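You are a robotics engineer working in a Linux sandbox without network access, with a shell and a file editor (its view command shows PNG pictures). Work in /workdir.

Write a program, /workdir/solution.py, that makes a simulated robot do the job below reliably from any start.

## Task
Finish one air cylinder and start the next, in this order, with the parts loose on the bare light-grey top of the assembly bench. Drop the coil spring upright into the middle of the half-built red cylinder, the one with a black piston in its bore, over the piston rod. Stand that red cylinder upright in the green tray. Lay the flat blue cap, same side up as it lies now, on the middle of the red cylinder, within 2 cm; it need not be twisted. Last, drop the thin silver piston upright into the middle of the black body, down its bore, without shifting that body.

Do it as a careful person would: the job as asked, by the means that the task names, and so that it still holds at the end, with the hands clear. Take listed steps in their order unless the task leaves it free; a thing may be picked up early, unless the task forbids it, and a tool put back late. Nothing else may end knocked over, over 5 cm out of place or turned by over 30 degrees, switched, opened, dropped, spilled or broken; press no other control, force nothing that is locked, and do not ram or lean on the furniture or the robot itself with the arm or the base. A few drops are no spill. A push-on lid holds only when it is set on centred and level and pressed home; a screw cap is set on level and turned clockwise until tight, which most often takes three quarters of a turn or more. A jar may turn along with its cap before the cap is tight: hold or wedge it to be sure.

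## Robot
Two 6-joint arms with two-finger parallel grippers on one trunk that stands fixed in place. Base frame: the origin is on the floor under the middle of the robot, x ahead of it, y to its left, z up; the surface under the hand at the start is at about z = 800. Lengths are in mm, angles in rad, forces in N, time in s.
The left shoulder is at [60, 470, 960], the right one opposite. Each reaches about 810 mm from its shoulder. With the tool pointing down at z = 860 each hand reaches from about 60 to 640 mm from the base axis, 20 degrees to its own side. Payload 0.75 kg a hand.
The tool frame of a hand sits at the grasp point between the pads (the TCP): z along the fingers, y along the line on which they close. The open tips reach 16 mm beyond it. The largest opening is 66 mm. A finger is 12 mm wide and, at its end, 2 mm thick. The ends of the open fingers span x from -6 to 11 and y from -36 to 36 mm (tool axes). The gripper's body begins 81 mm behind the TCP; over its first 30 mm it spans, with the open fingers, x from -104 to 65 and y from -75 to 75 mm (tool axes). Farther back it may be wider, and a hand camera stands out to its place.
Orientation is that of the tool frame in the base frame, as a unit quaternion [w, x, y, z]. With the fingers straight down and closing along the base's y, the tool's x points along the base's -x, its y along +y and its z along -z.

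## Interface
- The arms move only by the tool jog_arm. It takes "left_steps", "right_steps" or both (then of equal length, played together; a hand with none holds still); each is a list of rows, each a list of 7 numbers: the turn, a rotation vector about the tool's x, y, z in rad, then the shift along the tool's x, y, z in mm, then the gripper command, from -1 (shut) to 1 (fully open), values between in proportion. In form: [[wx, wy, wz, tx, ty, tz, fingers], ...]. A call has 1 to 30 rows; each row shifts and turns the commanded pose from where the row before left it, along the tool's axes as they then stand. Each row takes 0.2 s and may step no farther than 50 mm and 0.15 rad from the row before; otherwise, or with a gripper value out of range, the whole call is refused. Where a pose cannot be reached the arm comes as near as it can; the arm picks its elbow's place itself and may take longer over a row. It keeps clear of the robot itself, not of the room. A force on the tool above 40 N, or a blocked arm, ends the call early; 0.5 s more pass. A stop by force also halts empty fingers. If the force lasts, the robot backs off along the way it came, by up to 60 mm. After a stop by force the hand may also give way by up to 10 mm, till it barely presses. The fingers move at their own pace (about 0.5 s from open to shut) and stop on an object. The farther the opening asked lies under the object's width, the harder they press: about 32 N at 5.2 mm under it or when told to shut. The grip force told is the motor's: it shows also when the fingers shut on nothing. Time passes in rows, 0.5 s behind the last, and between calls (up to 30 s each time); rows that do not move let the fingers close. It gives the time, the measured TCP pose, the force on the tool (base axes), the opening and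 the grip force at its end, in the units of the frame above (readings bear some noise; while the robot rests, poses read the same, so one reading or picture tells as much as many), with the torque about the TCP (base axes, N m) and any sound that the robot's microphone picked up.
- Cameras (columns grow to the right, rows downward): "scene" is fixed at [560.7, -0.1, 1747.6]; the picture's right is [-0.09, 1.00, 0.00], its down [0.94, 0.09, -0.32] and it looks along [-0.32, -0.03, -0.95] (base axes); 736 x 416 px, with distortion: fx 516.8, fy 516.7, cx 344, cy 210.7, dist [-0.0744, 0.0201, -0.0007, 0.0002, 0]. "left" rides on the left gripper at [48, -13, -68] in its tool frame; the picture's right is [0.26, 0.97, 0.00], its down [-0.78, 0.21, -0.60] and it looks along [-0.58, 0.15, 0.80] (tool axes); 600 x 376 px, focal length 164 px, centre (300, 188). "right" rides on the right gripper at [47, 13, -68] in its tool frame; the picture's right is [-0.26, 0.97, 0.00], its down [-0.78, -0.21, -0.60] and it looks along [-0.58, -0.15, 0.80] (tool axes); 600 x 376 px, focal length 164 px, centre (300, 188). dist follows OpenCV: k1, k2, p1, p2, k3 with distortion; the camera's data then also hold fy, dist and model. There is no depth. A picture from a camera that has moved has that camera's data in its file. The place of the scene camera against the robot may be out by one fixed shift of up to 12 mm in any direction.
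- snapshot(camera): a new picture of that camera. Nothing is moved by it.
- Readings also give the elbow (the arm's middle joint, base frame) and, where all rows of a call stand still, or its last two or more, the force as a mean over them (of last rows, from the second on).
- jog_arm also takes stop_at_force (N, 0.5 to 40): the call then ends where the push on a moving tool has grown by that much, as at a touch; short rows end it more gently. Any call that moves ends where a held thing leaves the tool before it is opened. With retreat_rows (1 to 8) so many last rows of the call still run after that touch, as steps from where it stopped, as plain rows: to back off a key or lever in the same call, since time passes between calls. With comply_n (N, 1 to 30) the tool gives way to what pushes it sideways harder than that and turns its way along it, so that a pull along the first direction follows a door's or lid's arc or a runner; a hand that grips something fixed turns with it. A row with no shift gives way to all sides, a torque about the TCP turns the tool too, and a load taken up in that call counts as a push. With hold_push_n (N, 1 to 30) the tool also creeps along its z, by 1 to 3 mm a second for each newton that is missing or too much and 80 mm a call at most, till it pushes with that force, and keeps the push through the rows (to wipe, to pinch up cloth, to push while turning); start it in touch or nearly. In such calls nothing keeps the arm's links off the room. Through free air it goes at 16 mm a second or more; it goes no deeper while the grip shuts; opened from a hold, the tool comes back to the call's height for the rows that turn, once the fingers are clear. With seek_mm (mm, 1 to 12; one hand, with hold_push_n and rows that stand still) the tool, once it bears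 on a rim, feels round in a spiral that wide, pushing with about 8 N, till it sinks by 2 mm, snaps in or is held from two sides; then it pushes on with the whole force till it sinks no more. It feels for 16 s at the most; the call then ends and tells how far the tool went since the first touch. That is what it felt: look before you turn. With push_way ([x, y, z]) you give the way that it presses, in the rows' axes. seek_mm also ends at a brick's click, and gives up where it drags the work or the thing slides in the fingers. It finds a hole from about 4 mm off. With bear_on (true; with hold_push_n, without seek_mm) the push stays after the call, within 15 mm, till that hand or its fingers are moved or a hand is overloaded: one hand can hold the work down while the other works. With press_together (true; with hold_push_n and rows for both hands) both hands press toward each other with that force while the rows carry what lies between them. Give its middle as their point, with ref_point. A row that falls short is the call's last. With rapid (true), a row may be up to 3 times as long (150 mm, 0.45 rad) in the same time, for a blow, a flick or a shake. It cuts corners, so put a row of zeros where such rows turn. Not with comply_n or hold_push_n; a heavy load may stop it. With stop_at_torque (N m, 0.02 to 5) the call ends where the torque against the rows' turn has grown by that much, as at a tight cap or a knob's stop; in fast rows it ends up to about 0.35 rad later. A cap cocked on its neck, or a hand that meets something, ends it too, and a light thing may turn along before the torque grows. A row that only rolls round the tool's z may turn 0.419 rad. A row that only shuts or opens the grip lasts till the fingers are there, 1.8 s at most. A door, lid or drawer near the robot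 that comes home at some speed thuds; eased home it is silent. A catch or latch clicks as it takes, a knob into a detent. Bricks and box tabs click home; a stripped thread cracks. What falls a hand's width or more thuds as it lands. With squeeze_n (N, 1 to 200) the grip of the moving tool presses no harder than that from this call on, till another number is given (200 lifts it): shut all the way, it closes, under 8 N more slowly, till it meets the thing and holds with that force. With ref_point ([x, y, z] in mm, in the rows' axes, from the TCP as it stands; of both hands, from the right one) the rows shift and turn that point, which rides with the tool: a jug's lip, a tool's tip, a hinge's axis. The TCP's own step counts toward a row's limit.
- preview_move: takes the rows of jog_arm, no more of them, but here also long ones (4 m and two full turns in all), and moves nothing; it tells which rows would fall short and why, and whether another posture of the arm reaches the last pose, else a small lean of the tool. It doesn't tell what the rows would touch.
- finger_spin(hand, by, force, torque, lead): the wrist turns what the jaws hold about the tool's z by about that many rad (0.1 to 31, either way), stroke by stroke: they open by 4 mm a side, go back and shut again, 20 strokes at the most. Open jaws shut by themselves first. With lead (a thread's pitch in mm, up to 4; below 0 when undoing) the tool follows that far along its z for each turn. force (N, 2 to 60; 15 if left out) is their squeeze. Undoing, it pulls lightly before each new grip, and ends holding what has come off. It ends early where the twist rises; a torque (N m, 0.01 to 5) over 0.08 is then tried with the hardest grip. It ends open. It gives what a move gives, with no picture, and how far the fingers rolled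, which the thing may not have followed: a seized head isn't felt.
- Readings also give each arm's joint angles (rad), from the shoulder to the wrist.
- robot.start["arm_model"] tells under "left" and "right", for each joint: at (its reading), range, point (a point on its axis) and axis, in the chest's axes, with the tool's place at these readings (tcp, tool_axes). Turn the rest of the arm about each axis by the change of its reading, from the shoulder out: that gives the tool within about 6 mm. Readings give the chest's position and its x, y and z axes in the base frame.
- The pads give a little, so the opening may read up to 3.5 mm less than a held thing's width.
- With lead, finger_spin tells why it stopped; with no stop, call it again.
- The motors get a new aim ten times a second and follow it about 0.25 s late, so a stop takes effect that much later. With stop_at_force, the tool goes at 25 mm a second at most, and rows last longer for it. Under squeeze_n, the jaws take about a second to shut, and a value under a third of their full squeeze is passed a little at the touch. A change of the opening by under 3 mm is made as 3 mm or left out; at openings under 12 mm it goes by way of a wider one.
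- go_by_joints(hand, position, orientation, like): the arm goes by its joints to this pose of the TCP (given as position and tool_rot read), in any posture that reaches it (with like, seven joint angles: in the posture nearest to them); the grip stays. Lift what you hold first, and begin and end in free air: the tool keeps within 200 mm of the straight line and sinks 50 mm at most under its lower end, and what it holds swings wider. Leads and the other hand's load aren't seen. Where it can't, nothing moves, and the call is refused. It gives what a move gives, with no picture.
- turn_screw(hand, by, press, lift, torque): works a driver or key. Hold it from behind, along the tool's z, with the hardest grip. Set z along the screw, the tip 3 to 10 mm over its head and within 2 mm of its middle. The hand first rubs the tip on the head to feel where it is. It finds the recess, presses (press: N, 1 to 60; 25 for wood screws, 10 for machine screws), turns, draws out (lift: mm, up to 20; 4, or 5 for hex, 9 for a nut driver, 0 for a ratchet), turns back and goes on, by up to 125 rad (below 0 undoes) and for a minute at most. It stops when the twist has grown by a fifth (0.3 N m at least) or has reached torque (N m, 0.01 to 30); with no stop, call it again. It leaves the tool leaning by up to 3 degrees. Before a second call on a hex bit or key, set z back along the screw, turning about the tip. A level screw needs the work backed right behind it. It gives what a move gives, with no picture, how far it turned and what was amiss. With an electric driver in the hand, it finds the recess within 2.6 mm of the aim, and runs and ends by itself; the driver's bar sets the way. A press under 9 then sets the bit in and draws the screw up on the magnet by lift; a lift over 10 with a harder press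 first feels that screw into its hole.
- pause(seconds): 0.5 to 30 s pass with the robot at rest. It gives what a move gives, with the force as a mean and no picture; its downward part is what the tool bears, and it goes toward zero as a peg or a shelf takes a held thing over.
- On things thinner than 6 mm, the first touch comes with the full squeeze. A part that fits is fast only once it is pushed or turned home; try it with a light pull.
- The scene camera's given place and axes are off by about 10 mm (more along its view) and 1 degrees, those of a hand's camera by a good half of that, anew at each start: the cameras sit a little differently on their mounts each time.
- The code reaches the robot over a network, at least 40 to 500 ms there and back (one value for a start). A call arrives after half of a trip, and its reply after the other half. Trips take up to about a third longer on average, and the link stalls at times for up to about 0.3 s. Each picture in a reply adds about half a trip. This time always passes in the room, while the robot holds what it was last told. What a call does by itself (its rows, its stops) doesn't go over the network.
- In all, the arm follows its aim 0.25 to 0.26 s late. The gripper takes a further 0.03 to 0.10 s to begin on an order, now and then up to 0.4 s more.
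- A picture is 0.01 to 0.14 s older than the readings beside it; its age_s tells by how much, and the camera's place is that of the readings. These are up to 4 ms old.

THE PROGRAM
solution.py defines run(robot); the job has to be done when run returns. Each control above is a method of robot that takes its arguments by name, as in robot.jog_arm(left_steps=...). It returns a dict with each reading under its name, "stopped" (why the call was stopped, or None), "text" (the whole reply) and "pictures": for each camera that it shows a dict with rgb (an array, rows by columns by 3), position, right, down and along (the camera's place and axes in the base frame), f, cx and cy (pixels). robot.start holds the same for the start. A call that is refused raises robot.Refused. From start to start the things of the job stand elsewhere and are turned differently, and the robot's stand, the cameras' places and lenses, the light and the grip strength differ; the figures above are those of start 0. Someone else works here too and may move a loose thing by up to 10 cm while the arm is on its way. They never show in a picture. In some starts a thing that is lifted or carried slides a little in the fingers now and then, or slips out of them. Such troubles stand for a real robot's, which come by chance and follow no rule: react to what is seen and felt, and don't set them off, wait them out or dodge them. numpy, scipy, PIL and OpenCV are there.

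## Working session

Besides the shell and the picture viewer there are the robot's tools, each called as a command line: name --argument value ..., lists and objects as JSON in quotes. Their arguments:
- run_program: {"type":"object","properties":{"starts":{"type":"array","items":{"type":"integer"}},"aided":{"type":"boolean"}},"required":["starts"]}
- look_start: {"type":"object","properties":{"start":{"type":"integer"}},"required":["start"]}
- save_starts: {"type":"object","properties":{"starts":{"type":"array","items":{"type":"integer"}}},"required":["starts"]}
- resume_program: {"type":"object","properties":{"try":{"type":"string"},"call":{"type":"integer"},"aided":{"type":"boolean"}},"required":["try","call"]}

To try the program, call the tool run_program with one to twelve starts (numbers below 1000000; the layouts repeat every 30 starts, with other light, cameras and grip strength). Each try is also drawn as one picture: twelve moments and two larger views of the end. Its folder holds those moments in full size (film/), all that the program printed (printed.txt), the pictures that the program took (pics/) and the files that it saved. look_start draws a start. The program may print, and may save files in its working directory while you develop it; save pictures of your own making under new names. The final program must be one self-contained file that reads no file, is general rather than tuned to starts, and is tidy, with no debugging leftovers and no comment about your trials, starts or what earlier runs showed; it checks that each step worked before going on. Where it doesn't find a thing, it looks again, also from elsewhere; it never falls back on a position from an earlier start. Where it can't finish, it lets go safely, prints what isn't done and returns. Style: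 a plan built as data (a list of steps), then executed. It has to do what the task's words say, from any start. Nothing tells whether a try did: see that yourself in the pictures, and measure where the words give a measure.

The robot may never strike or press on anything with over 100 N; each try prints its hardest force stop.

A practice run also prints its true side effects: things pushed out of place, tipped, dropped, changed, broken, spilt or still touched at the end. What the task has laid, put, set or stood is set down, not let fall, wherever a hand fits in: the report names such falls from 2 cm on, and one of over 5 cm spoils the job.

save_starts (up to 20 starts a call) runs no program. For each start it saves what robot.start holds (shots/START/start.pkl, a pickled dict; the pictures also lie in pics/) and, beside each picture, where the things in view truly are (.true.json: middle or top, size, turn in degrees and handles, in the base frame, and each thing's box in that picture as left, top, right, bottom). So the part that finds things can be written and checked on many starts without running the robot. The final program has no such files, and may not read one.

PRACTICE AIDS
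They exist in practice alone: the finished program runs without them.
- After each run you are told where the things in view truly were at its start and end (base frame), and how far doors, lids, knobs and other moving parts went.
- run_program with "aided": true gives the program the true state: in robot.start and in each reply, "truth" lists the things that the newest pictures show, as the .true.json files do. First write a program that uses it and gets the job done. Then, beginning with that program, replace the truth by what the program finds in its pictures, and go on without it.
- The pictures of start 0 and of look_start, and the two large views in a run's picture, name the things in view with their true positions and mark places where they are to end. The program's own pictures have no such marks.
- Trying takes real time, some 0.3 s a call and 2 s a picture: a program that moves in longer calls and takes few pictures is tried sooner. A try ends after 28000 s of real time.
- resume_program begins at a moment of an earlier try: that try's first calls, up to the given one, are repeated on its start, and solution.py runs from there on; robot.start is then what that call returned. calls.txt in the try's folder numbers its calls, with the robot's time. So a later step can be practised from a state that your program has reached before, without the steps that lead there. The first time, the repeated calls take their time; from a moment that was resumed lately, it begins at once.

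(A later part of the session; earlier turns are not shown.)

View /workdir/dev/a.png

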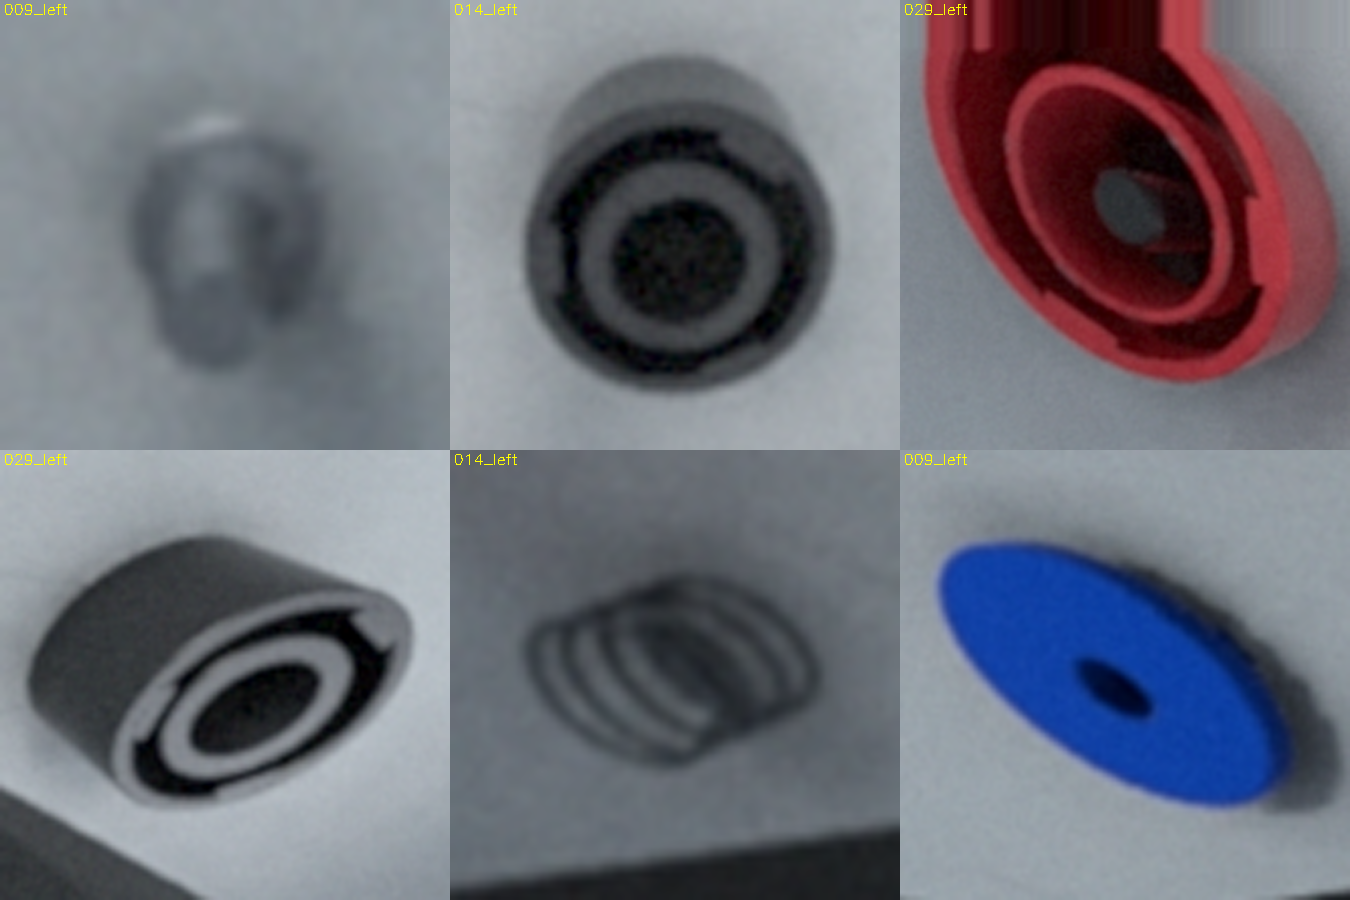

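```bash
cd /workdir && cat > dev/k1.py <<'E'
import pickle,numpy as np
from scipy.spatial.transform import Rotation as Rot
np.set_printoptions(precision=3,suppress=True,linewidth=150)
def q2R(q): return Rot.from_quat([q[1],q[2],q[3],q[0]]).as_matrix()
def fk(m,q,pts=False):
    R=np.eye(3);t=np.zeros(3);P=[];A=[]
    for a,p,q0,qi in zip(m['axis'],m['point'],m['at'],q):
        a=np.array(a);p=np.array(p)
        P.append(R@p+t);A.append(R@a)
        if not a.any(): continue
        r=Rot.from_rotvec(a/np.linalg.norm(a)*(qi-q0)).as_matrix()
        t=t+R@(p-r@p);R=R@r
    if pts: return np.array(P),np.array(A)
    return R@np.array(m['tcp'])+t,R@np.array(m['tool_axes']).T
for s in [0,1,7]:
  d=pickle.load(open(f'shots/{s}/start.pkl','rb'))
  for side in ['left','right']:
    m=d['arm_model'][side]
    print(s,side,*fk(m,np.zeros(7)),sep='\n')
    if s==0:print(*fk(m,np.zeros(7),True),sep='\n')
    p,R=fk(m,m['at']);c=d['pictures'][side]
    print('cam',R.T@(c['position']-d[side+'_position']),R.T@c['right'],R.T@c['down'],R.T@c['along'])
d=pickle.load(open(f'shots/0/start.pkl','rb'));m=d['arm_model']['left']
L=pickle.load(open('runs/003_start0/log.pkl','rb'))
for e in L:
    o=e[-1]
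    if e[0]=='snap': print(o.keys(),o['pictures'][e[1]]['position']);continue
    p,R=fk(m,o['left_joint angles'])
    print(p+o['chest position']-o['left_position'],np.degrees(Rot.from_matrix(R@q2R(o['left_tool_rot']).T).as_rotvec()),o['chest position'],o['chest axes'])
E
python3 dev/k1.py
```

```text
0
left
[119.432 469.952 799.621]
[[ 1.     0.001 -0.001]
 [-0.001  1.     0.   ]
 [ 0.001 -0.     1.   ]]
[[ 60.    470.    -48.   ]
 [ 60.    470.      0.   ]
 [ 60.    470.      0.   ]
 [119.639 470.007 299.955]
 [119.634 470.056 499.872]
 [119.582 470.016 599.907]
 [119.598 469.972 704.616]]
[[ 0.  0. -1.]
 [-0.  1.  0.]
 [ 0.  0.  0.]
 [-0.  1. -0.]
 [ 0.  0. -1.]
 [-0.  1.  0.]
 [ 0. -0. -1.]]
cam [ 48.036 -12.    -67.008] [0.257 0.966 0.001] [-0.776  0.207 -0.596] [-0.576  0.153  0.803]
0
right
[ 119.473 -469.996  799.691]
[[ 1.    -0.001 -0.001]
 [ 0.001  1.    -0.   ]
 [ 0.001  0.     1.   ]]
[[  60.    -470.     -48.1  ]
 [  60.    -470.       0.   ]
 [  60.    -470.       0.   ]
 [ 119.534 -470.027  299.994]
 [ 119.518 -469.939  500.017]
 [ 119.558 -469.995  599.978]
 [ 119.51  -469.969  704.685]]
[[ 0.  0.  1.]
 [ 0.  1.  0.]
 [ 0.  0.  0.]
 [ 0.  1. -0.]
 [ 0.  0.  1.]
 [ 0.  1. -0.]
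 [ 0. -0.  1.]]
cam [ 48.533  11.995 -68.621] [-0.255  0.967  0.001] [-0.776 -0.204 -0.597] [-0.577 -0.153  0.803]
1
left
[119.321 470.015 799.787]
[[ 1.     0.001 -0.001]
 [-0.001  1.    -0.   ]
 [ 0.001  0.     1.   ]]
cam [ 47.983 -13.276 -66.894] [ 0.256  0.967 -0.   ] [-0.776  0.205 -0.597] [-0.577  0.153  0.802]
1
right
[ 119.461 -469.971  799.846]
[[ 1.    -0.001 -0.001]
 [ 0.001  1.    -0.   ]
 [ 0.001  0.     1.   ]]
cam [ 46.312  11.642 -69.21 ] [-0.256  0.967 -0.   ] [-0.776 -0.206 -0.597] [-0.577 -0.152  0.803]
7
left
[119.573 469.988 799.764]
[[ 1.     0.001 -0.001]
 [-0.001  1.    -0.   ]
 [ 0.001  0.     1.   ]]
cam [ 48.15  -12.19  -67.014] [0.256 0.967 0.001] [-0.775  0.206 -0.598] [-0.578  0.152  0.802]
7
right
[ 119.231 -470.024  799.643]
[[ 1.    -0.001 -0.001]
 [ 0.001  1.    -0.   ]
 [ 0.001 -0.     1.   ]]
cam [ 48.278  11.853 -68.28 ] [-0.256  0.967  0.001] [-0.775 -0.205 -0.598] [-0.578 -0.154  0.802]
[0.372 0.341 0.339] [-0.023 -0.069  0.104] [0.0, 0.1, 960.1] [[1.0, 0.0, 0.0], [0.0, 1.0, 0.0], [0.0, 0.0, 1.0]]
[0.599 0.088 0.238] [-0.067 -0.105  0.105] [0.0, 0.1, 960.1] [[1.0, 0.0, 0.0], [0.0, 1.0, 0.0], [0.0, 0.0, 1.0]]
[0.599 0.088 0.338] [-0.067 -0.105  0.105] [0.0, 0.1, 960.1] [[1.0, 0.0, 0.0], [0.0, 1.0, 0.0], [0.0, 0.0, 1.0]]
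dict_keys(['stopped', 'text', 'taken', 'truth', 'pictures']) [ 264.7  155.7 1116.4]
[0.241 0.022 0.088] [0.045 0.07  0.099] [0.0, 0.1, 960.1] [[1.0, 0.0, 0.0], [0.0, 1.0, 0.0], [0.0, 0.0, 1.0]]
dict_keys(['stopped', 'text', 'taken', 'truth', 'pictures']) [233.5 193.5 984.4]
[ 0.152 -0.085  0.195] [-0.086 -0.06  -0.019] [0.0, 0.1, 960.1] [[1.0, 0.0, 0.0], [0.0, 1.0, 0.0], [0.0, 0.0, 1.0]]
dict_keys(['stopped', 'text', 'taken', 'truth', 'pictures']) [233.2 193.6 932.3]
[ 0.139 -0.168 -0.192] [ 0.07   0.016 -0.013] [0.0, 0.1, 960.1] [[1.0, 0.0, 0.0], [0.0, 1.0, 0.0], [0.0, 0.0, 1.0]]
[-0.125  0.146  0.174] [ 0.113 -0.002 -0.126] [0.0, 0.1, 960.1] [[1.0, 0.0, 0.0], [0.0, 1.0, 0.0], [0.0, 0.0, 1.0]]
dict_keys(['stopped', 'text', 'taken', 'truth', 'pictures']) [451.1 201.8 988.3]
[0.194 0.368 0.332] [ 0.007  0.055 -0.031] [0.0, 0.1, 960.1] [[1.0, 0.0, 0.0], [0.0, 1.0, 0.0], [0.0, 0.0, 1.0]]
dict_keys(['stopped', 'text', 'taken', 'truth', 'pictures']) [454.6 199.6 933.3]
[-0.035 -0.013  0.131] [-0.115  0.059  0.01 ] [0.0, 0.1, 960.1] [[1.0, 0.0, 0.0], [0.0, 1.0, 0.0], [0.0, 0.0, 1.0]]
dict_keys(['stopped', 'text', 'taken', 'truth', 'pictures']) [454.2 200.  931.1]
[-0.253  0.189 -0.037] [-0.057  0.158  0.01 ] [0.0, 0.1, 960.1] [[1.0, 0.0, 0.0], [0.0, 1.0, 0.0], [0.0, 0.0, 1.0]]
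dict_keys(['stopped', 'text', 'taken', 'truth', 'pictures']) [453.9 199.9 930.5]
[ 0.225 -0.014 -0.558] [-0.057  0.043  0.012] [0.0, 0.1, 960.1] [[1.0, 0.0, 0.0], [0.0, 1.0, 0.0], [0.0, 0.0, 1.0]]
dict_keys(['stopped', 'text', 'taken', 'truth', 'pictures']) [453.7 200.  930. ]
[0.325 0.186 0.142] [-0.057  0.043  0.012] [0.0, 0.1, 960.1] [[1.0, 0.0, 0.0], [0.0, 1.0, 0.0], [0.0, 0.0, 1.0]]
dict_keys(['stopped', 'text', 'taken', 'truth', 'pictures']) [ 560.7   -0.1 1747.6]
[0.241 0.392 0.045] [-0.009  0.07  -0.036] [0.0, 0.1, 960.1] [[1.0, 0.0, 0.0], [0.0, 1.0, 0.0], [0.0, 0.0, 1.0]]
[ 0.061 -0.019 -0.218] [ 0.014 -0.064 -0.042] [0.0, 0.1, 960.1] [[1.0, 0.0, 0.0], [0.0, 1.0, 0.0], [0.0, 0.0, 1.0]]
dict_keys(['stopped', 'text', 'taken', 'truth', 'pictures']) [471.8  97.9 987.6]
[0.681 0.075 0.744] [-0.064 -0.106  0.067] [0.0, 0.1, 960.1] [[1.0, 0.0, 0.0], [0.0, 1.0, 0.0], [0.0, 0.0, 1.0]]
dict_keys(['stopped', 'text', 'taken', 'truth', 'pictures']) [470.9  98.  908. ]
[-0.143  0.426 -0.572] [ 0.163  0.096 -0.041] [0.0, 0.1, 960.1] [[1.0, 0.0, 0.0], [0.0, 1.0, 0.0], [0.0, 0.0, 1.0]]
[ 0.511  0.893 -0.127] [0.075 0.049 0.102] [0.0, 0.1, 960.1] [[1.0, 0.0, 0.0], [0.0, 1.0, 0.0], [0.0, 0.0, 1.0]]
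dict_keys(['stopped', 'text', 'taken', 'truth', 'pictures']) [421.3  69.  969.2]
[0.459 0.349 0.303] [-0.037 -0.024  0.034] [0.0, 0.1, 960.1] [[1.0, 0.0, 0.0], [0.0, 1.0, 0.0], [0.0, 0.0, 1.0]]
dict_keys(['stopped', 'text', 'taken', 'truth', 'pictures']) [421.   68.6 927. ]
[ 0.104  0.336 -0.466] [ 0.121 -0.003 -0.009] [0.0, 0.1, 960.1] [[1.0, 0.0, 0.0], [0.0, 1.0, 0.0], [0.0, 0.0, 1.0]]
```

```bash
cd /workdir && cat > dev/base.py <<'E'
import numpy as np, pickle
from scipy.spatial.transform import Rotation as Rot
np.set_printoptions(precision=2,suppress=True,linewidth=170)
LOG=[]
def q2R(q): return Rot.from_quat([q[1],q[2],q[3],q[0]]).as_matrix()
def R2q(R):
    q=Rot.from_matrix(R).as_quat();return [float(q[3]),*map(float,q[:3])]
def Rz(a): return Rot.from_rotvec([0,0,a]).as_matrix()
def Ry(a): return Rot.from_rotvec([0,a,0]).as_matrix()
DOWN=np.diag([-1.,1,-1])
SH={'left':np.array([60,470,960.]),'right':np.array([60,-470,960.])}
def natural(side,p,lean=0,roll=0):
    d=np.array(p[:2])-SH[side][:2]
    return Rz(np.arctan2(d[1],d[0]))@Ry(-lean)@DOWN@Rz(roll)
class Arm:
    def __init__(s,robot,side):
        s.r=robot;s.side=side;s.last=robot.start;s.g=1;s.tag=''
        s.p=np.array(robot.start[side+'_position']);s.R=q2R(robot.start[side+'_tool_rot'])
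    def joints(s,p,R):
        o=s.r.go_by_joints(hand=s.side,position=[float(x) for x in p],orientation=R2q(R))
        s.p=np.array(p,float);s.R=R;s.last=o;LOG.append(('jog',s.side,s.p,R,s.tag,o));return o
    def path(s,ps,**kw):
        rows=[]
        for p in ps:
            rows.append([0,0,0,*map(float,s.R.T@(p-s.p)),s.g]);s.p=np.array(p,float)
        o=s.r.jog_arm(**{s.side+'_steps':rows},**kw);s.last=o
        LOG.append(('jog',s.side,s.p,s.R,s.tag,o));return o
    def go(s,p,R=None,g=None,step=40,hold=0,**kw):
        R=s.R if R is None else R
        if g is not None: s.g=g
        p=np.array(p,float)
        w=Rot.from_matrix(s.R.T@R).as_rotvec()
        n=int(max(1,np.ceil(np.linalg.norm(p-s.p)/step),np.ceil(np.linalg.norm(w)/0.14)))
        rows=[];Rc=s.R
        for i in range(n):
            rows.append([*(w/n),*(Rc.T@(p-s.p)/n),s.g]);Rc=Rc@Rot.from_rotvec(w/n).as_matrix()
        rows+=[[0]*6+[s.g]]*hold
        for k in range(0,len(rows),30):
            o=s.r.jog_arm(**{s.side+'_steps':[[float(x) for x in r] for r in rows[k:k+30]]},**kw)
        s.p=p;s.R=R;s.last=o
        LOG.append(('jog',s.side,p,R,s.tag,o))
        if o['stopped'] or 'reach' in o['text']: print('!!',o['text'])
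        return o
    def snap(s,c=None):
        o=s.r.snapshot(camera=c or s.side);LOG.append(('snap',c or s.side,s.last,s.tag,o));return o
E
cp dev/base.py solution.py; cat >> solution.py <<'E'
def run(robot):
    L=Arm(robot,'left')
    p=np.array([470,210,900.]);R=natural('left',p,0.1)
    L.tag='init';o=L.joints(p,R);print(o['text'])
    L.tag='wait'
    for i in range(6): L.go(p,hold=4)
    for i in range(4): L.go(p,hold=28)
    rad=np.array([410,-260,0.]);rad/=np.linalg.norm(rad);tan=np.cross([0,0,1],rad)
    for nm,u in [('z',np.array([0,0,1.])),('rad',rad),('tan',tan)]:
        L.tag=nm
        for k in list(range(1,11))+list(range(9,-11,-1))+list(range(-9,1)):
            L.go(p+2*k*u)
    L.tag='big'
    for u in [[0,0,-40],[0,0,0]]:
        L.go(p+u)
        for i in range(6): L.go(L.p)
        for i in range(4): L.go(L.p,hold=28)
    pickle.dump(LOG,open('log.pkl','wb'))
E
```

```text
(no output)
```

run_program --starts '[0]' --aided true

```text
start 0: the program ran to its end; ended at 207 s after 153 calls; force stops 0; side effects: none; picture: runs/004_start0/film.png
truly, at the start (base frame, mm): coil spring middle [526.0, 78.0, 807.0], turned -141.0 degrees; half-built cylinder middle [475.0, 50.0, 812.0], turned -90.0 degrees; finished tray top [448.0, -218.0, 803.0], turned 133.0 degrees; dispensed cylinder cap middle [299.0, 30.0, 804.0], turned 59.0 degrees; thin piston middle [282.0, 207.0, 810.0], turned -44.0 degrees; narrow-bore cylinder body middle [501.0, 213.0, 811.0], turned 100.0 degrees; finished tray middle [448.0, -218.0, 807.0], turned 133.0 degrees; wide piston middle [475.0, 50.0, 813.0], turned -105.0 degrees; gauge lever middle [657.0, -323.0, 940.0], turned to -0.0 degrees (shut 0.0, open 55.0); right signal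 plug middle [707.0, -38.0, 851.0], turned -90.0 degrees; right signal cable middle [741.0, -11.0, 862.0]
truly, at the end (base frame, mm): coil spring middle [526.0, 78.0, 807.0], turned -141.0 degrees; half-built cylinder middle [475.0, 50.0, 812.0], turned -90.0 degrees; finished tray top [448.0, -218.0, 803.0], turned 133.0 degrees; dispensed cylinder cap middle [299.0, 30.0, 804.0], turned 59.0 degrees; thin piston middle [282.0, 207.0, 810.0], turned -44.0 degrees; narrow-bore cylinder body middle [501.0, 213.0, 811.0], turned 100.0 degrees; wide piston middle [475.0, 50.0, 813.0], turned -105.0 degrees; left signal plug middle [707.0, 317.0, 851.0], turned -90.0 degrees; finished tray middle [448.0, -218.0, 807.0], turned 133.0 degrees; left signal cable middle [740.0, 351.0, 858.0]; right signal plug middle [707.0, -38.0, 851.0], turned -90.0 degrees; right signal cable middle [741.0, -11.0, 862.0]; gauge lever middle [657.0, -323.0, 940.0], turned to -0.0 degrees (shut 0.0, open 55.0); workpiece pallet middle [755.0, 548.0, 954.0], turned -90.0 degrees
truly, parts that move: gauge lever turns from 0 (shut) to 55 (open) degrees: -0 at the start, -0 to -0 on the way, -0 at the end
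clock: 1.4
left_position: [468.3, 209.9, 898.6]
left_tool_rot: [0.044, 0.278, 0.959, -0.014]
left_force: [4.3, -2.9, 6.1]
left_moment: [0.25, 0.25, 0.0]
left_gripper_width: 65.9
left_finger_force: 0.2
left_joint angles: [0.567, 0.456, 0.0, 1.477, 0.002, 1.119, 0.002]
left_elbow: [216.0, 371.0, 1202.9]
right_position: [339.1, -100.6, 1023.5]
right_tool_rot: [-0.003, 0.001, 1.0, -0.004]
right_force: [3.9, 4.7, 1.4]
right_moment: [-0.11, 0.13, 0.01]
right_gripper_width: 65.9
right_finger_force: 0.0
right_joint angles: [0.923, 0.375, 0.0, 1.175, 0.0, 1.602, 0.925]
right_elbow: [160.0, -338.0, 1216.9]
chest position: [0.0, 0.1, 960.1]
chest axes: [[1.0, 0.0, 0.0], [0.0, 1.0, 0.0], [0.0, 0.0, 1.0]]
```

```bash
cd /workdir && cat > dev/kin.py <<'E'
import numpy as np
from scipy.spatial.transform import Rotation as Rot
from base import *
def fk(side,q):
    s=-1 if side=='left' else 1
    R=Rz(s*q[0])@Ry(q[1]);p=SH[side]+R@[59.55,0,300]
    R=R@Ry(q[2]);p=p+R@[0,0,300.]
    R=R@Rz(s*q[3])@Ry(q[4])@Rz(s*q[5])
    return p+R@[0,0,199.8],R
def ik(side,p,R,q):
    q=np.array(q,float)
    def e(q):
        a,B=fk(side,q);return np.r_[a-p,200*Rot.from_matrix(B@R.T).as_rotvec()]
    for i in range(5):
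        r=e(q);J=np.array([(e(q+1e-6*d)-r)/1e-6 for d in np.eye(6)]).T
        q-=np.linalg.solve(J,r)
    return q
def qs(o,side): return np.delete(o[side+'_joint angles'],2)
E
cat > dev/k2.py <<'E'
from kin import *
import sys
L=pickle.load(open(sys.argv[1],'rb'))
for _,side,p,R,tag,o in [e for e in L if e[0]=='jog']:
    q=qs(o,side);qc=ik(side,p,R,q);qm=ik(side,np.array(o[side+'_position']),q2R(o[side+'_tool_rot']),q)
    if tag=='init': q0=qc;p0=p;Y=Rz(-q0[0])
    print(tag,o['clock'],'cmd',Y.T@(p-p0),'got',(Y.T@(o[side+'_position']-p0)).round(1),'qc',(1000*(qc-q0))[[0,1,2,4]].round(0),'err',(1000*(qm-qc)).round(1),(Y.T@o[side+'_force']).round(0))
E
python3 dev/k2.py runs/004_start0/log.pkl | sed 's/  */ /g'; python3 -c "import matplotlib; print(matplotlib.__version__)"; pip list 2>/dev/null | head -60
```

```text
init 1.4 cmd [0. 0. 0.] got [-1.4 -1. -1.4] qc [0. 0. 0. 0.] err [1.1 1.9 1.3 2.5 4.4 1. ] [ 5. -0. 6.]
wait 3.1 cmd [0. 0. 0.] got [-1.4 -0.8 -2.5] qc [ 0. 0. -0. 0.] err [0.7 3.2 3.1 2.5 1.3 0.5] [ 3. -1. 6.]
wait 4.8 cmd [0. 0. 0.] got [-1.7 -0.7 -3. ] qc [ 0. 0. 0. -0.] err [1.1 4.5 2.6 0.9 3.1 2.2] [ 1. -0. 5.]
wait 6.5 cmd [0. 0. 0.] got [-1.8 -0.4 -3.6] qc [-0. 0. -0. -0.] err [0.5 5. 3.9 1. 1.3 1.5] [ 2. -0. 4.]
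wait 8.2 cmd [0. 0. 0.] got [-1.9 -0.4 -4. ] qc [ 0. 0. 0. -0.] err [0.2 6.2 3.2 1.6 2.7 0.9] [ 0. -1. 3.]
wait 9.8 cmd [0. 0. 0.] got [-2. -0.2 -4.2] qc [ 0. 0. -0. 0.] err [ 0.1 4.9 6.1 0.9 -0.9 3. ] [-1. 0. 4.]
wait 11.6 cmd [0. 0. 0.] got [-2.1 -0.2 -4.5] qc [ 0. 0. -0. 0.] err [ 0. 4.8 7.3 0.9 -2. 3. ] [-2. -1. 3.]
wait 18.1 cmd [0. 0. 0.] got [-2.2 -0.2 -5.3] qc [ 0. 0. 0. -0.] err [-0.1 6.7 6.9 1.6 -1.6 2.6] [-2. 0. 3.]
wait 24.5 cmd [0. 0. 0.] got [-2.3 0.1 -6.5] qc [ 0. -0. -0. 0.] err [-1. 9.1 7.1 2.3 -2.2 1.4] [-2. -0. 2.]
wait 31.0 cmd [0. 0. 0.] got [-2.4 0.2 -7. ] qc [ 0. -0. -0. 0.] err [-1.4 10.8 6. 2.9 -0.9 0.7] [-2. 0. 3.]
wait 37.5 cmd [0. 0. 0.] got [-2.4 0.2 -7.3] qc [ 0. 0. -0. 0.] err [-1.4 11.1 6.5 2.9 -1.7 0.7] [-2. -1. 2.]
z 38.4 cmd [0. 0. 2.] got [-2.4 0.2 -7.3] qc [ 0. -2. -3. 6.] err [-1.4 13.5 9.7 2.9 -7.3 0.7] [-6. -0. -1.]
z 39.3 cmd [0. 0. 4.] got [-3.8 0.1 -7.2] qc [ 0. -5. -6. 11.] err [-1.1 14.9 13.7 2.6 -6.4 1.2] [-14. -0. -4.]
z 40.1 cmd [0. 0. 6.] got [-4. 0. -7.] qc [ -0. -7. -10. 17.] err [-0.5 17.8 15.2 1.1 -8.3 2.4] [-12. -0. -3.]
z 41.0 cmd [0. 0. 8.] got [-4.5 0.1 -6.3] qc [ 0. -9. -13. 22.] err [-1.2 20.2 15.6 2.4 -7.3 1.2] [-12. -0. -5.]
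z 41.9 cmd [ 0. 0. 10.] got [-4.4 0.3 -5.3] qc [ 0. -12. -16. 28.] err [-1.7 22.5 15.2 3. -7.2 0.5] [-11. -0. -6.]
z 42.8 cmd [ 0. 0. 12.] got [-5.2 0.3 -4.5] qc [ 0. -14. -20. 34.] err [-1.1 23. 18.5 1.5 -8.6 1.6] [-9. -1. -6.]
z 43.6 cmd [ 0. 0. 14.] got [-5.4 0.3 -3.8] qc [ 0. -16. -23. 39.] err [-1.8 25.8 18.3 2.7 -7.3 0.5] [-8. -0. -7.]
z 44.5 cmd [ 0. 0. 16.] got [-5. 0.5 -2.2] qc [ 0. -18. -27. 45.] err [-2. 27.3 17.2 2.7 -7.7 0.3] [-9. -1. -7.]
z 45.4 cmd [ 0. 0. 18.] got [-5.5 0.6 -1.9] qc [ 0. -20. -30. 51.] err [-1.9 30.4 17.7 1.8 -7. 0.7] [-5. 1. -7.]
z 46.2 cmd [ 0. 0. 20.] got [-4. 0.4 1.1] qc [ 0. -22. -34. 56.] err [-1.3 32.3 11.1 1.2 -4.2 1.6] [-7. -0. -6.]
z 47.1 cmd [ 0. 0. 18.] got [-3.8 0.3 1.6] qc [ 0. -20. -30. 51.] err [-1.7 29. 7.9 2.7 -0.1 0.6] [ 0. -1. -2.]
z 48.0 cmd [ 0. 0. 16.] got [-3.1 0.4 1.7] qc [ 0. -18. -27. 45.] err [-1.6 27.7 2.7 2.1 4.4 0.9] [ 5. 1. -1.]
z 48.9 cmd [ 0. 0. 14.] got [-2.3 0.3 1.8] qc [ 0. -16. -23. 39.] err [-1.8 25.2 -0.3 3. 5.6 0.5] [11. 0. 1.]
z 49.8 cmd [ 0. 0. 12.] got [-1.6 0.1 1.5] qc [ 0. -14. -20. 34.] err [-0.5 22.2 -1. 1.1 3.6 2.4] [12. 1. 3.]
z 50.6 cmd [ 0. 0. 10.] got [-1. 0.3 0.8] qc [ 0. -12. -16. 28.] err [-1.6 21.1 -3.7 2.7 4.8 -1.3] [12. 1. 4.]
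z 51.5 cmd [0. 0. 8.] got [-0.8 -0.2 0. ] qc [ 0. -9. -13. 22.] err [-0.4 19.2 -4.6 2. 5.8 0.2] [7. 0. 4.]
z 52.4 cmd [0. 0. 6.] got [-1.2 -0.2 -1.6] qc [ 0. -7. -10. 17.] err [-0.2 16.4 -1.4 1.4 3.4 0.7] [10. 0. 4.]
z 53.2 cmd [0. 0. 4.] got [-1.7 -0.1 -3. ] qc [ 0. -5. -6. 11.] err [-0.3 14.2 0.1 1.4 4.1 0.6] [ 8. -0. 4.]
z 54.1 cmd [0. 0. 2.] got [-2.1 -0.1 -4.7] qc [ 0. -2. -3. 6.] err [-0. 11.6 3.5 0.8 1.4 1.1] [8. 1. 4.]
z 55.0 cmd [0. 0. 0.] got [-1.6 -0.2 -4.9] qc [ 0. 0. -0. 0.] err [-0.3 8.4 2.8 1.7 1. 0.4] [7. 2. 5.]
z 55.9 cmd [ 0. 0. -2.] got [-1.3 -0.1 -5.8] qc [ 0. 2. 3. -6.] err [-0.2 6.9 1.4 1.1 1.9 0.8] [5. 1. 5.]
z 56.8 cmd [ 0. 0. -4.] got [-0.7 -0.1 -6.2] qc [ 0. 5. 6. -11.] err [-0.6 4.1 0.7 2. 0.9 -0.6] [6. 1. 8.]
z 57.6 cmd [ 0. 0. -6.] got [-0.8 -0.3 -7.4] qc [ 0. 7. 9. -17.] err [-0.2 2.7 0.1 2. 2.9 -0.2] [ 5. -0. 6.]
z 58.6 cmd [ 0. 0. -8.] got [-0.7 -0.1 -9.8] qc [ 0. 10. 12. -22.] err [-1.4 3.3 0.6 4.3 1.2 -2.4] [ 5. -0. 6.]
z 59.4 cmd [ 0. 0. -10.] got [ -1.2 -0.2 -12.7] qc [ 0. 12. 15. -28.] err [-1.5 3.9 2.6 4.9 0.5 -2.7] [ 5. -0. 6.]
z 60.3 cmd [ 0. 0. -12.] got [ -1.2 -0.2 -14.6] qc [ 0. 15. 18. -33.] err [-1.5 3.9 2.4 4.9 0.8 -2.7] [4. 0. 5.]
z 61.2 cmd [ 0. 0. -14.] got [ -1.5 -0.1 -16.7] qc [ 0. 18. 21. -38.] err [-1.4 2. 6. 4.3 -2.9 -2.4] [ 5. -2. 6.]
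z 62.1 cmd [ 0. 0. -16.] got [ -1.3 -0.1 -18.6] qc [ 0. 20. 24. -44.] err [-1.5 3.5 3. 5. 0.5 -2.9] [ 3. -0. 6.]
z 63.0 cmd [ 0. 0. -18.] got [ -1.2 -0.3 -20.3] qc [ 0. 23. 26. -49.] err [-1.2 3.5 2. 5. 1.6 -2.5] [ 4. -1. 6.]
z 63.8 cmd [ 0. 0. -20.] got [ -1.1 -0.1 -22.3] qc [ 0. 26. 29. -55.] err [-1.6 3.9 1.4 5. 1.9 -3. ] [ 3. -1. 6.]
z 64.7 cmd [ 0. 0. -18.] got [ -1.3 -0.2 -22.6] qc [ 0. 23. 26. -49.] err [-1.3 6.4 5.3 5. -4.7 -2.7] [-0. -1. 3.]
z 65.6 cmd [ 0. 0. -16.] got [ -1.8 -0.1 -22.7] qc [ 0. 20. 24. -44.] err [-1.3 10.2 6.3 4. -5. -1.6] [-4. 1. 1.]
z 66.5 cmd [ 0. 0. -14.] got [ -2.6 -0.1 -22.9] qc [ 0. 18. 21. -38.] err [-0.8 13.2 8.9 3. -6.2 -0.8] [-7. -1. -1.]
z 67.3 cmd [ 0. 0. -12.] got [ -3.7 0. -22.9] qc [ 0. 15. 18. -33.] err [-1.9 16. 11.1 5. -5.4 -2.7] [-14. -0. -3.]
z 68.2 cmd [ 0. 0. -10.] got [ -4.1 -0. -22.2] qc [ -0. 12. 15. -28.] err [-1.2 17.7 12.8 3.4 -6.3 -1.3] [-13. -1. -4.]
z 69.1 cmd [ 0. 0. -8.] got [ -4.6 0. -22.1] qc [ 0. 10. 12. -22.] err [-1.8 20.8 14.1 4.7 -7. -2.4] [-10. -0. -6.]
z 70.0 cmd [ 0. 0. -6.] got [ -5.4 -0.1 -21.7] qc [ 0. 7. 9. -17.] err [-1.2 23.1 15.9 3.7 -6.6 -1.4] [-8. -0. -6.]
z 70.8 cmd [ 0. 0. -4.] got [ -5.1 0.1 -20.7] qc [ 0. 5. 6. -11.] err [-1.8 26.2 14.2 4.4 -6. -2.2] [-11. -0. -5.]
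z 71.7 cmd [ 0. 0. -2.] got [ -5.6 0. -20.4] qc [ 0. 2. 3. -6.] err [-1.9 28. 17.2 5. -8.9 -2.6] [-5. 0. -6.]
z 72.6 cmd [0. 0. 0.] got [ -5. 0.3 -19.3] qc [ 0. 0. -0. 0.] err [-1.6 31. 15.2 2.8 -9.4 -1.4] [-8. 0. -6.]
rad 73.5 cmd [ 2. -0. 0.] got [ -3. 0.1 -16.4] qc [ 0. 6. -11. 4.] err [ -1.3 23.1 18.1 3.1 -10.8 -1.2] [-11. -1. -5.]
rad 74.4 cmd [ 4. -0. 0.] got [ -0.1 -0.1 -12.4] qc [ 0. 13. -21. 8.] err [-1.1 17. 14.3 3.3 -7.1 -1.1] [-14. 1. -4.]
rad 75.3 cmd [ 6. -0. 0.] got [ 1.7 -0. -10.1] qc [ 0. 19. -32. 13.] err [-1.6 10.5 17.1 4.3 -7.8 -1.9] [-17. -0. -3.]
rad 76.2 cmd [ 8. -0. 0.] got [ 4.3 0.1 -7. ] qc [ 0. 26. -43. 17.] err [-1.1 5. 15.5 2.4 -6.5 -0.7] [-18. -1. -2.]
rad 77.0 cmd [10. -0. 0.] got [ 6.3 0.2 -6.8] qc [ 0. 32. -54. 22.] err [-1.3 4.6 15.4 2.4 -6. -0.8] [-19. 0. -2.]
rad 77.9 cmd [12. -0. 0.] got [ 8.2 -0.2 -6.6] qc [ 0. 39. -65. 26.] err [-1.1 2.4 18.6 3.9 -9.4 -1.2] [-20. -1. -2.]
rad 78.8 cmd [14. -0. 0.] got [ 9.8 -0. -7.7] qc [ 0. 46. -76. 31.] err [-0.8 4.1 19.3 2.3 -9.4 -0.3] [-19. -1. -2.]
rad 79.7 cmd [16. -0. 0.] got [12.2 0. -7.8] qc [ 0. 52. -87. 35.] err [-0.9 5.2 17.7 2.3 -8.9 -0.4] [-20. 0. -2.]
rad 80.6 cmd [18. -0. 0.] got [13.7 0. -7.1] qc [ 0. 59. -99. 40.] err [-0.9 2.8 19.4 2.3 -8.2 -0.4] [-19. -0. -2.]
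rad 81.4 cmd [20. -0. 0.] got [16. -0. -7.4] qc [ 0. 66. -110. 45.] err [-0.8 4. 18.3 2.3 -8.3 -0.2] [-20. -0. -2.]
rad 82.3 cmd [18. -0. 0.] got [16.4 -0. -7.4] qc [ 0. 59. -99. 40.] err [-0.8 11.9 4.8 2.3 -2.7 -0.2] [-1. -1. 2.]
rad 83.2 cmd [16. -0. 0.] got [14.5 -0.1 -9.5] qc [ 0. 52. -87. 35.] err [-1.4 18.5 0.7 4.2 0.5 -1.6] [10. -0. 4.]
rad 84.1 cmd [14. -0. 0.] got [ 13. 0.1 -11.3] qc [ 0. 46. -76. 31.] err [-1.3 25.2 -4.4 3.3 3.4 -1.2] [13. -0. 3.]
rad 85.0 cmd [12. -0. 0.] got [ 10. 0.2 -15.4] qc [ 0. 39. -65. 26.] err [-1.7 32.1 -1.9 3.7 2.2 -1.7] [17. -0. 1.]
rad 85.8 cmd [10. -0. 0.] got [ 7.6 -0. -18.1] qc [ 0. 32. -54. 22.] err [-1.2 38.4 -3.1 3.4 3.4 -1.1] [19. -0. -0.]
rad 86.7 cmd [ 8. -0. 0.] got [ 4.8 0.1 -20.2] qc [ 0. 26. -43. 17.] err [-1.3 42.5 -2.7 3.1 5.2 -1.2] [21. -0. -2.]
rad 87.6 cmd [ 6. -0. 0.] got [ 2.7 0. -21. ] qc [ 0. 19. -32. 13.] err [-1.3 43.3 -0.8 3.1 2.6 -1.1] [21. 0. -1.]
rad 88.5 cmd [ 4. -0. 0.] got [ 0.7 -0. -20.7] qc [ 0. 13. -21. 8.] err [-1.1 43.1 -1.3 3.1 3.2 -1. ] [22. 0. -1.]
rad 89.3 cmd [ 2. -0. 0.] got [ -1.4 0.1 -20.2] qc [ 0. 6. -11. 4.] err [-1.3 42.3 -1.4 3.1 4.1 -1.2] [21. -1. -1.]
rad 90.2 cmd [0. 0. 0.] got [ -3.4 -0.2 -20.4] qc [ 0. -0. -0. 0.] err [-0.8 42.4 -0.5 3.1 3.2 -0.7] [20. -1. -2.]
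rad 91.1 cmd [-2. 0. 0.] got [ -5.4 -0. -19.2] qc [ 0. -6. 11. -4.] err [-1.7 39.4 0.6 4.7 2.6 -2.3] [19. -0. -1.]
rad 92.0 cmd [-4. 0. 0.] got [ -7.3 0.1 -20.3] qc [ 0. -13. 21. -8.] err [-1.4 42.9 -1.2 3.2 3.3 -1.3] [20. -0. -2.]
rad 92.9 cmd [-6. 0. 0.] got [ -9.3 0. -20.1] qc [ 0. -19. 31. -12.] err [-1.9 41.4 1.1 4.7 0.1 -2.5] [21. 1. -2.]
rad 93.8 cmd [-8. 0. 0.] got [-11.4 0. -19.5] qc [ 0. -25. 42. -16.] err [-1.8 40.3 1. 4.7 1.2 -2.4] [21. 0. -1.]
rad 94.7 cmd [-10. 0. 0.] got [-13.3 -0. -18.9] qc [ -0. -32. 52. -20.] err [-1.8 40. -0.3 4.7 2.9 -2.4] [20. 1. -2.]
rad 95.5 cmd [-12. 0. 0.] got [-15.1 -0. -19.2] qc [ 0. -38. 62. -24.] err [-1.8 40.8 -0.3 4.7 2.1 -2.4] [19. -0. -1.]
rad 96.4 cmd [-14. 0. 0.] got [-16.8 -0.1 -19.1] qc [ 0. -44. 72. -28.] err [-1.5 41.7 -1.9 4.7 2.7 -2.2] [19. 0. -1.]
rad 97.3 cmd [-16. 0. 0.] got [-19.8 0. -18.6] qc [ 0. -50. 82. -32.] err [-1.8 38.3 2.3 4.8 2. -2.5] [20. -0. -2.]
rad 98.2 cmd [-18. 0. 0.] got [-21.4 -0.3 -18.5] qc [ 0. -56. 92. -36.] err [-1.2 39.5 0.2 4.7 2.9 -1.9] [20. -0. -2.]
rad 99.1 cmd [-20. 0. 0.] got [-23.6 -0.1 -18.6] qc [ 0. -63. 102. -40.] err [-1.4 37.8 3.7 4.1 -0.9 -1.9] [19. -1. -2.]
rad 99.9 cmd [-18. 0. 0.] got [-23.7 -0.1 -18.5] qc [ -0. -56. 92. -36.] err [-1.3 31.3 13.9 4.1 -4.6 -1.8] [ 4. 1. -5.]
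rad 100.8 cmd [-16. 0. 0.] got [-22.3 0.1 -16.7] qc [ 0. -50. 82. -32.] err [-2.1 24.3 18.9 5.1 -6.9 -3. ] [-8. 1. -6.]
rad 101.7 cmd [-14. 0. 0.] got [-19.4 0. -13.7] qc [ 0. -44. 72. -28.] err [-1.2 19.3 16.2 3.1 -5. -1.2] [-11. -1. -5.]
rad 102.5 cmd [-12. 0. 0.] got [-16.9 -0.1 -10.5] qc [ 0. -38. 62. -24.] err [-0.1 12. 16.9 0.5 -6.1 1.1] [-15. 0. -4.]
rad 103.4 cmd [-10. 0. 0.] got [-14.9 -0.1 -7.7] qc [ 0. -32. 52. -20.] err [-0.4 5.6 17.3 1.4 -4.5 0.4] [-16. -0. -2.]
rad 104.3 cmd [-8. 0. 0.] got [-12.5 -0.3 -6.2] qc [ 0. -25. 42. -16.] err [ 0.4 3.7 15.1 0.7 -2.3 1.5] [-17. -0. -3.]
rad 105.2 cmd [-6. 0. 0.] got [-10.3 -0. -6.6] qc [ 0. -19. 31. -12.] err [-0.3 4.7 14.8 0.8 -3.1 0.8] [-18. 0. -2.]
rad 106.0 cmd [-4. 0. 0.] got [-9. -0.2 -6. ] qc [ 0. -13. 21. -8.] err [-0.6 0.1 20.4 2.3 -6.5 -0.1] [-19. 0. -2.]
rad 106.9 cmd [-2. 0. 0.] got [-7.1 -0.1 -7. ] qc [ 0. -6. 11. -4.] err [-0.6 0.9 22.6 2.3 -9.5 -0.1] [-18. 1. -2.]
rad 107.8 cmd [0. 0. 0.] got [-4.7 -0. -6.5] qc [ 0. 0. -0. 0.] err [-0.2 3. 17.1 0.8 -3.7 0.9] [-18. 0. -2.]
tan 108.7 cmd [-0. 2. 0.] got [-4.1 0.5 -6.4] qc [-4. 0. -0. 0.] err [ 3. 4.9 13.7 0.4 -2.1 4.2] [-15. -0. -1.]
tan 109.5 cmd [0. 4. 0.] got [-3.9 2.4 -6.7] qc [-9. 0. -0. 0.] err [ 3.2 5.9 13.1 0.2 -2.5 6.4] [-15. -2. 0.]
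tan 110.4 cmd [0. 6. 0.] got [-3.9 4.6 -6.7] qc [-13. 0. -0. 0.] err [ 2.7 5.8 13.2 0.2 -2.5 5.9] [-15. -0. -1.]
tan 111.3 cmd [0. 8. 0.] got [-3.6 6.7 -6.5] qc [-17. 0. -0. 0.] err [ 2.4 6.6 11.2 0.1 -1.3 5.7] [-15. -1. -1.]
tan 112.2 cmd [-0. 10. 0.] got [-3.7 8.7 -6.6] qc [-21. 0. -1. 0.] err [ 2.6 6.2 12.1 0.1 -1.9 3.9] [-16. -1. -0.]
tan 113.1 cmd [ 0. 12. 0.] got [-3.5 10.7 -6.7] qc [-26. 0. -1. 0.] err [ 2.5 7.1 11. 0.1 -1.6 3.8] [-15. -1. -0.]
tan 114.0 cmd [ 0. 14. 0.] got [-3.5 13.7 -6.6] qc [-30. 1. -1. 0.] err [ 0.6 5.9 12.8 -0.4 -4.1 2.1] [-12. -0. 0.]
tan 114.8 cmd [ 0. 16. 0.] got [-3.1 15.1 -6.5] qc [-34. 1. -1. 1.] err [ 2.7 7.3 10.1 -2.8 -2.3 5.2] [-9. -1. 1.]
tan 115.7 cmd [-0. 18. 0.] got [-3.3 16.6 -6.6] qc [-39. 1. -2. 1.] err [ 3.7 6.6 11.7 -3. -3.2 6.3] [-11. -2. -1.]
tan 116.6 cmd [ 0. 20. 0.] got [-3.3 19.1 -6.3] qc [-43. 1. -2. 1.] err [ 2.6 6.4 10.8 -3. -2.2 5.2] [-11. -1. 0.]
tan 117.5 cmd [-0. 18. 0.] got [-3.2 19.2 -6.3] qc [-39. 1. -2. 1.] err [-1.8 6.9 10. -2.5 -1.9 0.6] [-12. -1. -0.]
tan 118.3 cmd [ 0. 16. 0.] got [-3. 17.9 -6.5] qc [-34. 1. -1. 1.] err [-3.2 7.7 9.4 -2.3 -2.1 -0.9] [-12. 1. -1.]
tan 119.2 cmd [ 0. 14. 0.] got [-2.8 15.3 -6.2] qc [-30. 1. -1. 0.] err [-2.8 7.6 8.6 0. -1.6 -3.9] [-10. 0. -1.]
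tan 120.1 cmd [ 0. 12. 0.] got [-2.6 13.5 -6.3] qc [-26. 0. -1. 0.] err [-3.3 8.3 7.7 0.2 -1.5 -4.4] [-10. -0. 0.]
tan 121.0 cmd [-0. 10. 0.] got [-2.6 10.7 -6.3] qc [-21. 0. -1. 0.] err [-1.5 8.3 7.8 0.1 -1.5 -2.6] [-4. 1. 1.]
tan 121.9 cmd [0. 8. 0.] got [-2.7 9.3 -6.2] qc [-17. 0. -0. 0.] err [-2.9 7.9 8. 0.3 -1.4 -4.1] [-10. 0. 0.]
tan 122.7 cmd [0. 6. 0.] got [-2.4 8.4 -6.4] qc [-13. 0. -0. 0.] err [-6.1 8.9 7.1 2.7 -2. -5.8] [-6. -1. 2.]
tan 123.7 cmd [0. 4. 0.] got [-2.4 6. -6.5] qc [-9. 0. -0. 0.] err [-5.1 9.1 7.2 2.6 -2.2 -4.8] [-5. 1. -1.]
tan 124.5 cmd [-0. 2. 0.] got [-2.3 4. -6.3] qc [-4. 0. -0. 0.] err [-5.1 9. 6.6 2.7 -1.6 -4.8] [-6. 1. 0.]
tan 125.4 cmd [0. 0. 0.] got [-2.3 1.7 -6.7] qc [ 0. 0. -0. 0.] err [-4.6 9.5 7.3 2.7 -2.7 -4.3] [-4. 0. 2.]
tan 126.3 cmd [ 0. -2. 0.] got [-2.4 -0.7 -6.5] qc [ 4. 0. -0. 0.] err [-3.7 8.8 7.6 2.7 -2.4 -3.4] [-5. 0. 0.]
tan 127.1 cmd [-0. -4. 0.] got [-2.3 -3. -6.7] qc [ 9. 0. -0. 0.] err [-3.2 10.4 5.6 3.4 -0.1 -3.2] [-5. 1. 0.]
tan 128.0 cmd [-0. -6. 0.] got [-2.4 -4.7 -6.7] qc [13. 0. -0. 0.] err [-3.9 10.3 5.7 3.5 -0.1 -3.9] [2. 1. 3.]
tan 128.9 cmd [-0. -8. 0.] got [-2.5 -7.1 -6.8] qc [17. 0. -0. 0.] err [-3. 10.1 6.4 3.5 -0.6 -3. ] [-4. 1. 2.]
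tan 129.8 cmd [ 0. -10. 0.] got [-2.5 -9.2 -6.8] qc [21. 0. -1. 0.] err [-3. 10. 6.5 3.6 -0.7 -3. ] [-4. 1. 0.]
tan 130.6 cmd [ -0. -12. 0.] got [ -2.6 -10.9 -6.8] qc [26. 0. -1. 0.] err [-3.6 9.7 7.1 3.7 -1. -3.6] [-11. -0. -1.]
tan 131.5 cmd [ -0. -14. 0.] got [ -2.5 -12.6 -6.6] qc [30. 1. -1. 0.] err [-4.1 9.5 6.7 3.8 -0.4 -4.2] [-9. 1. -0.]
tan 132.4 cmd [ -0. -16. 0.] got [ -2.5 -14.9 -6.9] qc [34. 1. -1. 1.] err [-3.6 9.9 7.1 3.8 -1.2 -3.7] [-10. 0. -1.]
tan 133.3 cmd [ 0. -18. 0.] got [ -2.5 -16.5 -6.7] qc [39. 1. -2. 1.] err [-4.4 9.8 6.5 4. -0.5 -4.6] [-11. 1. -1.]
tan 134.2 cmd [ -0. -20. 0.] got [ -2.5 -19.8 -6.7] qc [43. 1. -2. 1.] err [-1.6 9.9 6.4 3.8 -0.5 -1.7] [-9. 0. 2.]
tan 135.0 cmd [ 0. -18. 0.] got [ -2.5 -19.8 -6.7] qc [39. 1. -2. 1.] err [ 2.7 10.2 6. 3.3 -0.3 2.8] [-7. -0. 1.]
tan 135.9 cmd [ -0. -16. 0.] got [ -2.4 -18.2 -6.7] qc [34. 1. -1. 1.] err [ 4.4 10.8 4.9 0.9 0.8 7.4] [-4. -1. 1.]
tan 136.8 cmd [ -0. -14. 0.] got [ -2.2 -15.8 -6.8] qc [30. 1. -1. 0.] err [ 2.7 11.3 4.5 3.2 0.1 2.9] [-5. -1. 1.]
tan 137.7 cmd [ -0. -12. 0.] got [ -2.1 -13.4 -7. ] qc [26. 0. -1. 0.] err [ 2.7 11.9 4.1 0.9 0.4 5.7] [-3. -1. -0.]
tan 138.6 cmd [ 0. -10. 0.] got [ -2.1 -11.2 -7.1] qc [21. 0. -1. 0.] err [ 2.2 12. 4.3 0.9 0.1 5.2] [-4. -0. 0.]
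tan 139.4 cmd [-0. -8. 0.] got [-2.1 -9.6 -7. ] qc [17. 0. -0. 0.] err [ 3.1 12.1 3.8 0.7 0.6 6.2] [-9. -1. -0.]
tan 140.3 cmd [-0. -6. 0.] got [-1.9 -7.1 -7. ] qc [13. 0. -0. 0.] err [ 2.1 12.6 2.9 0.7 0.9 5.1] [-3. -2. 1.]
tan 141.2 cmd [-0. -4. 0.] got [-2.2 -6.2 -7. ] qc [ 9. 0. -0. 0.] err [ 4.5 11.7 4.5 0.5 0.3 5.7] [-1. -1. 1.]
tan 142.1 cmd [ 0. -2. 0.] got [-2. -3.5 -7.1] qc [ 4. 0. -0. 0.] err [ 4. 11.5 5.2 -2.3 -1.6 6.4] [-3. -0. 1.]
tan 143.0 cmd [0. 0. 0.] got [-2.2 -1.3 -7.2] qc [ 0. 0. -0. 0.] err [ 3.2 12.3 4.1 -1.7 0.6 5.3] [-2. -0. 1.]
big 143.9 cmd [ 0. 0. -40.] got [ -1.3 -1.4 -42.6] qc [ 0. 54. 54. -108.] err [ 3.6 5.2 0.1 -2.1 3.5 3.5] [ 5. -1. 4.]
big 144.7 cmd [ 0. 0. -40.] got [ -1.1 -0.9 -43.6] qc [ 0. 54. 54. -108.] err [ 2.6 7.3 0.2 -2.1 1.4 5.1] [ 4. -1. 6.]
big 145.6 cmd [ 0. 0. -40.] got [ -1.3 -0.9 -43.9] qc [ 0. 54. 54. -108.] err [ 2.7 7.1 1.7 -2.1 0.1 5.1] [ 3. -0. 6.]
big 146.5 cmd [ 0. 0. -40.] got [ -1.2 -1.2 -44.5] qc [ 0. 54. 54. -108.] err [ 3.1 9.3 -0.1 -1.5 1.6 5.3] [2. 0. 5.]
big 147.4 cmd [ 0. 0. -40.] got [ -1.4 -1.2 -44.8] qc [ 0. 54. 54. -108.] err [ 3. 9.3 0.9 -1.5 0.5 5.2] [ 2. -1. 5.]
big 148.2 cmd [ 0. 0. -40.] got [ -1.5 -1.2 -45. ] qc [ 0. 54. 54. -108.] err [ 3. 9.2 1.8 -1.5 -0.4 5.1] [ 2. -1. 5.]
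big 149.1 cmd [ 0. 0. -40.] got [ -1.9 -1.2 -45.1] qc [ 0. 54. 54. -108.] err [ 3. 8.3 3.8 -1.5 -1.4 5.1] [ 1. -0. 4.]
big 155.6 cmd [ 0. 0. -40.] got [ -2.6 -0.8 -46.6] qc [ 0. 54. 54. -108.] err [ 1.7 10.7 5.1 -0. -1.2 3.1] [-1. 0. 3.]
big 162.1 cmd [ 0. 0. -40.] got [ -2.7 -0.8 -47.6] qc [ 0. 54. 54. -108.] err [ 1.4 12.9 4.8 0.7 -1.2 2.4] [-2. -0. 2.]
big 168.6 cmd [ 0. 0. -40.] got [ -2.8 -0.7 -48.3] qc [ 0. 54. 54. -108.] err [ 1.3 13.6 6.2 0.7 -3.4 2.4] [-2. -1. 2.]
big 175.0 cmd [ 0. 0. -40.] got [ -3.1 -0.5 -48.9] qc [ 0. 54. 54. -108.] err [ 1.5 15.2 5.5 -1. -1.8 5.3] [-3. 0. 3.]
big 175.9 cmd [0. 0. 0.] got [ -6.4 -0.5 -26.8] qc [ 0. 0. -0. 0.] err [ 0.9 46. 16.4 0.6 -10.4 4. ] [-3. -1. -8.]
big 176.8 cmd [0. 0. 0.] got [ -6.1 -0.4 -25.5] qc [ 0. -0. 0. 0.] err [ 0.7 45.1 13.1 0.6 -6.3 3.8] [ 1. 1. -9.]
big 177.6 cmd [0. 0. 0.] got [ -5.9 -0.4 -25.1] qc [ 0. 0. -0. -0.] err [ 0.9 44.1 13.4 -0.1 -7.5 4.8] [ 1. -0. -8.]
big 178.6 cmd [0. 0. 0.] got [ -5.6 -0.3 -24.7] qc [ 0. 0. -0. -0.] err [ 0.6 44.4 11.5 -0.1 -5.9 4.5] [ 2. -0. -8.]
big 179.4 cmd [0. 0. 0.] got [ -5.5 -0.2 -24.3] qc [ 0. 0. 0. -0.] err [ 0.6 43.1 12.2 -0.7 -7.3 4.2] [ 3. 0. -7.]
big 180.3 cmd [0. 0. 0.] got [ -5.7 -0.4 -24.1] qc [ 0. 0. 0. -0.] err [ 1.1 42.2 13. -0.7 -7.2 4.7] [ 3. 0. -7.]
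big 181.2 cmd [0. 0. 0.] got [ -5.4 -0.4 -23.7] qc [ 0. 0. 0. -0.] err [ 0.5 40.9 14. 0.8 -9.3 3.4] [ 4. -0. -6.]
big 187.7 cmd [0. 0. 0.] got [ -4.4 -0.2 -21.5] qc [0. 0. 0. 0.] err [ 0.3 40.1 7.5 0.2 -3.9 3.5] [ 5. 0. -5.]
big 194.1 cmd [0. 0. 0.] got [ -4.2 -0.1 -20. ] qc [-0. 0. -0. 0.] err [ 0.5 36.2 8.7 -1. -5.1 4.3] [ 6. -1. -4.]
big 200.6 cmd [0. 0. 0.] got [ -3.9 0.1 -18.7] qc [ 0. -0. 0. 0.] err [-0.5 34.1 7.8 0.5 -4.5 2.6] [ 6. 0. -3.]
big 207.1 cmd [0. 0. 0.] got [ -3.8 0.1 -17.9] qc [-0. 0. -0. 0.] err [-0.1 32. 8.5 -0.1 -5.1 3.3] [ 5. -1. -2.]Traceback (most recent call last):
  File "<string>", line 1, in <module>
    import matplotlib; print(matplotlib.__version__)
    ^^^^^^^^^^^^^^^^^
ModuleNotFoundError: No module named 'matplotlib'
```

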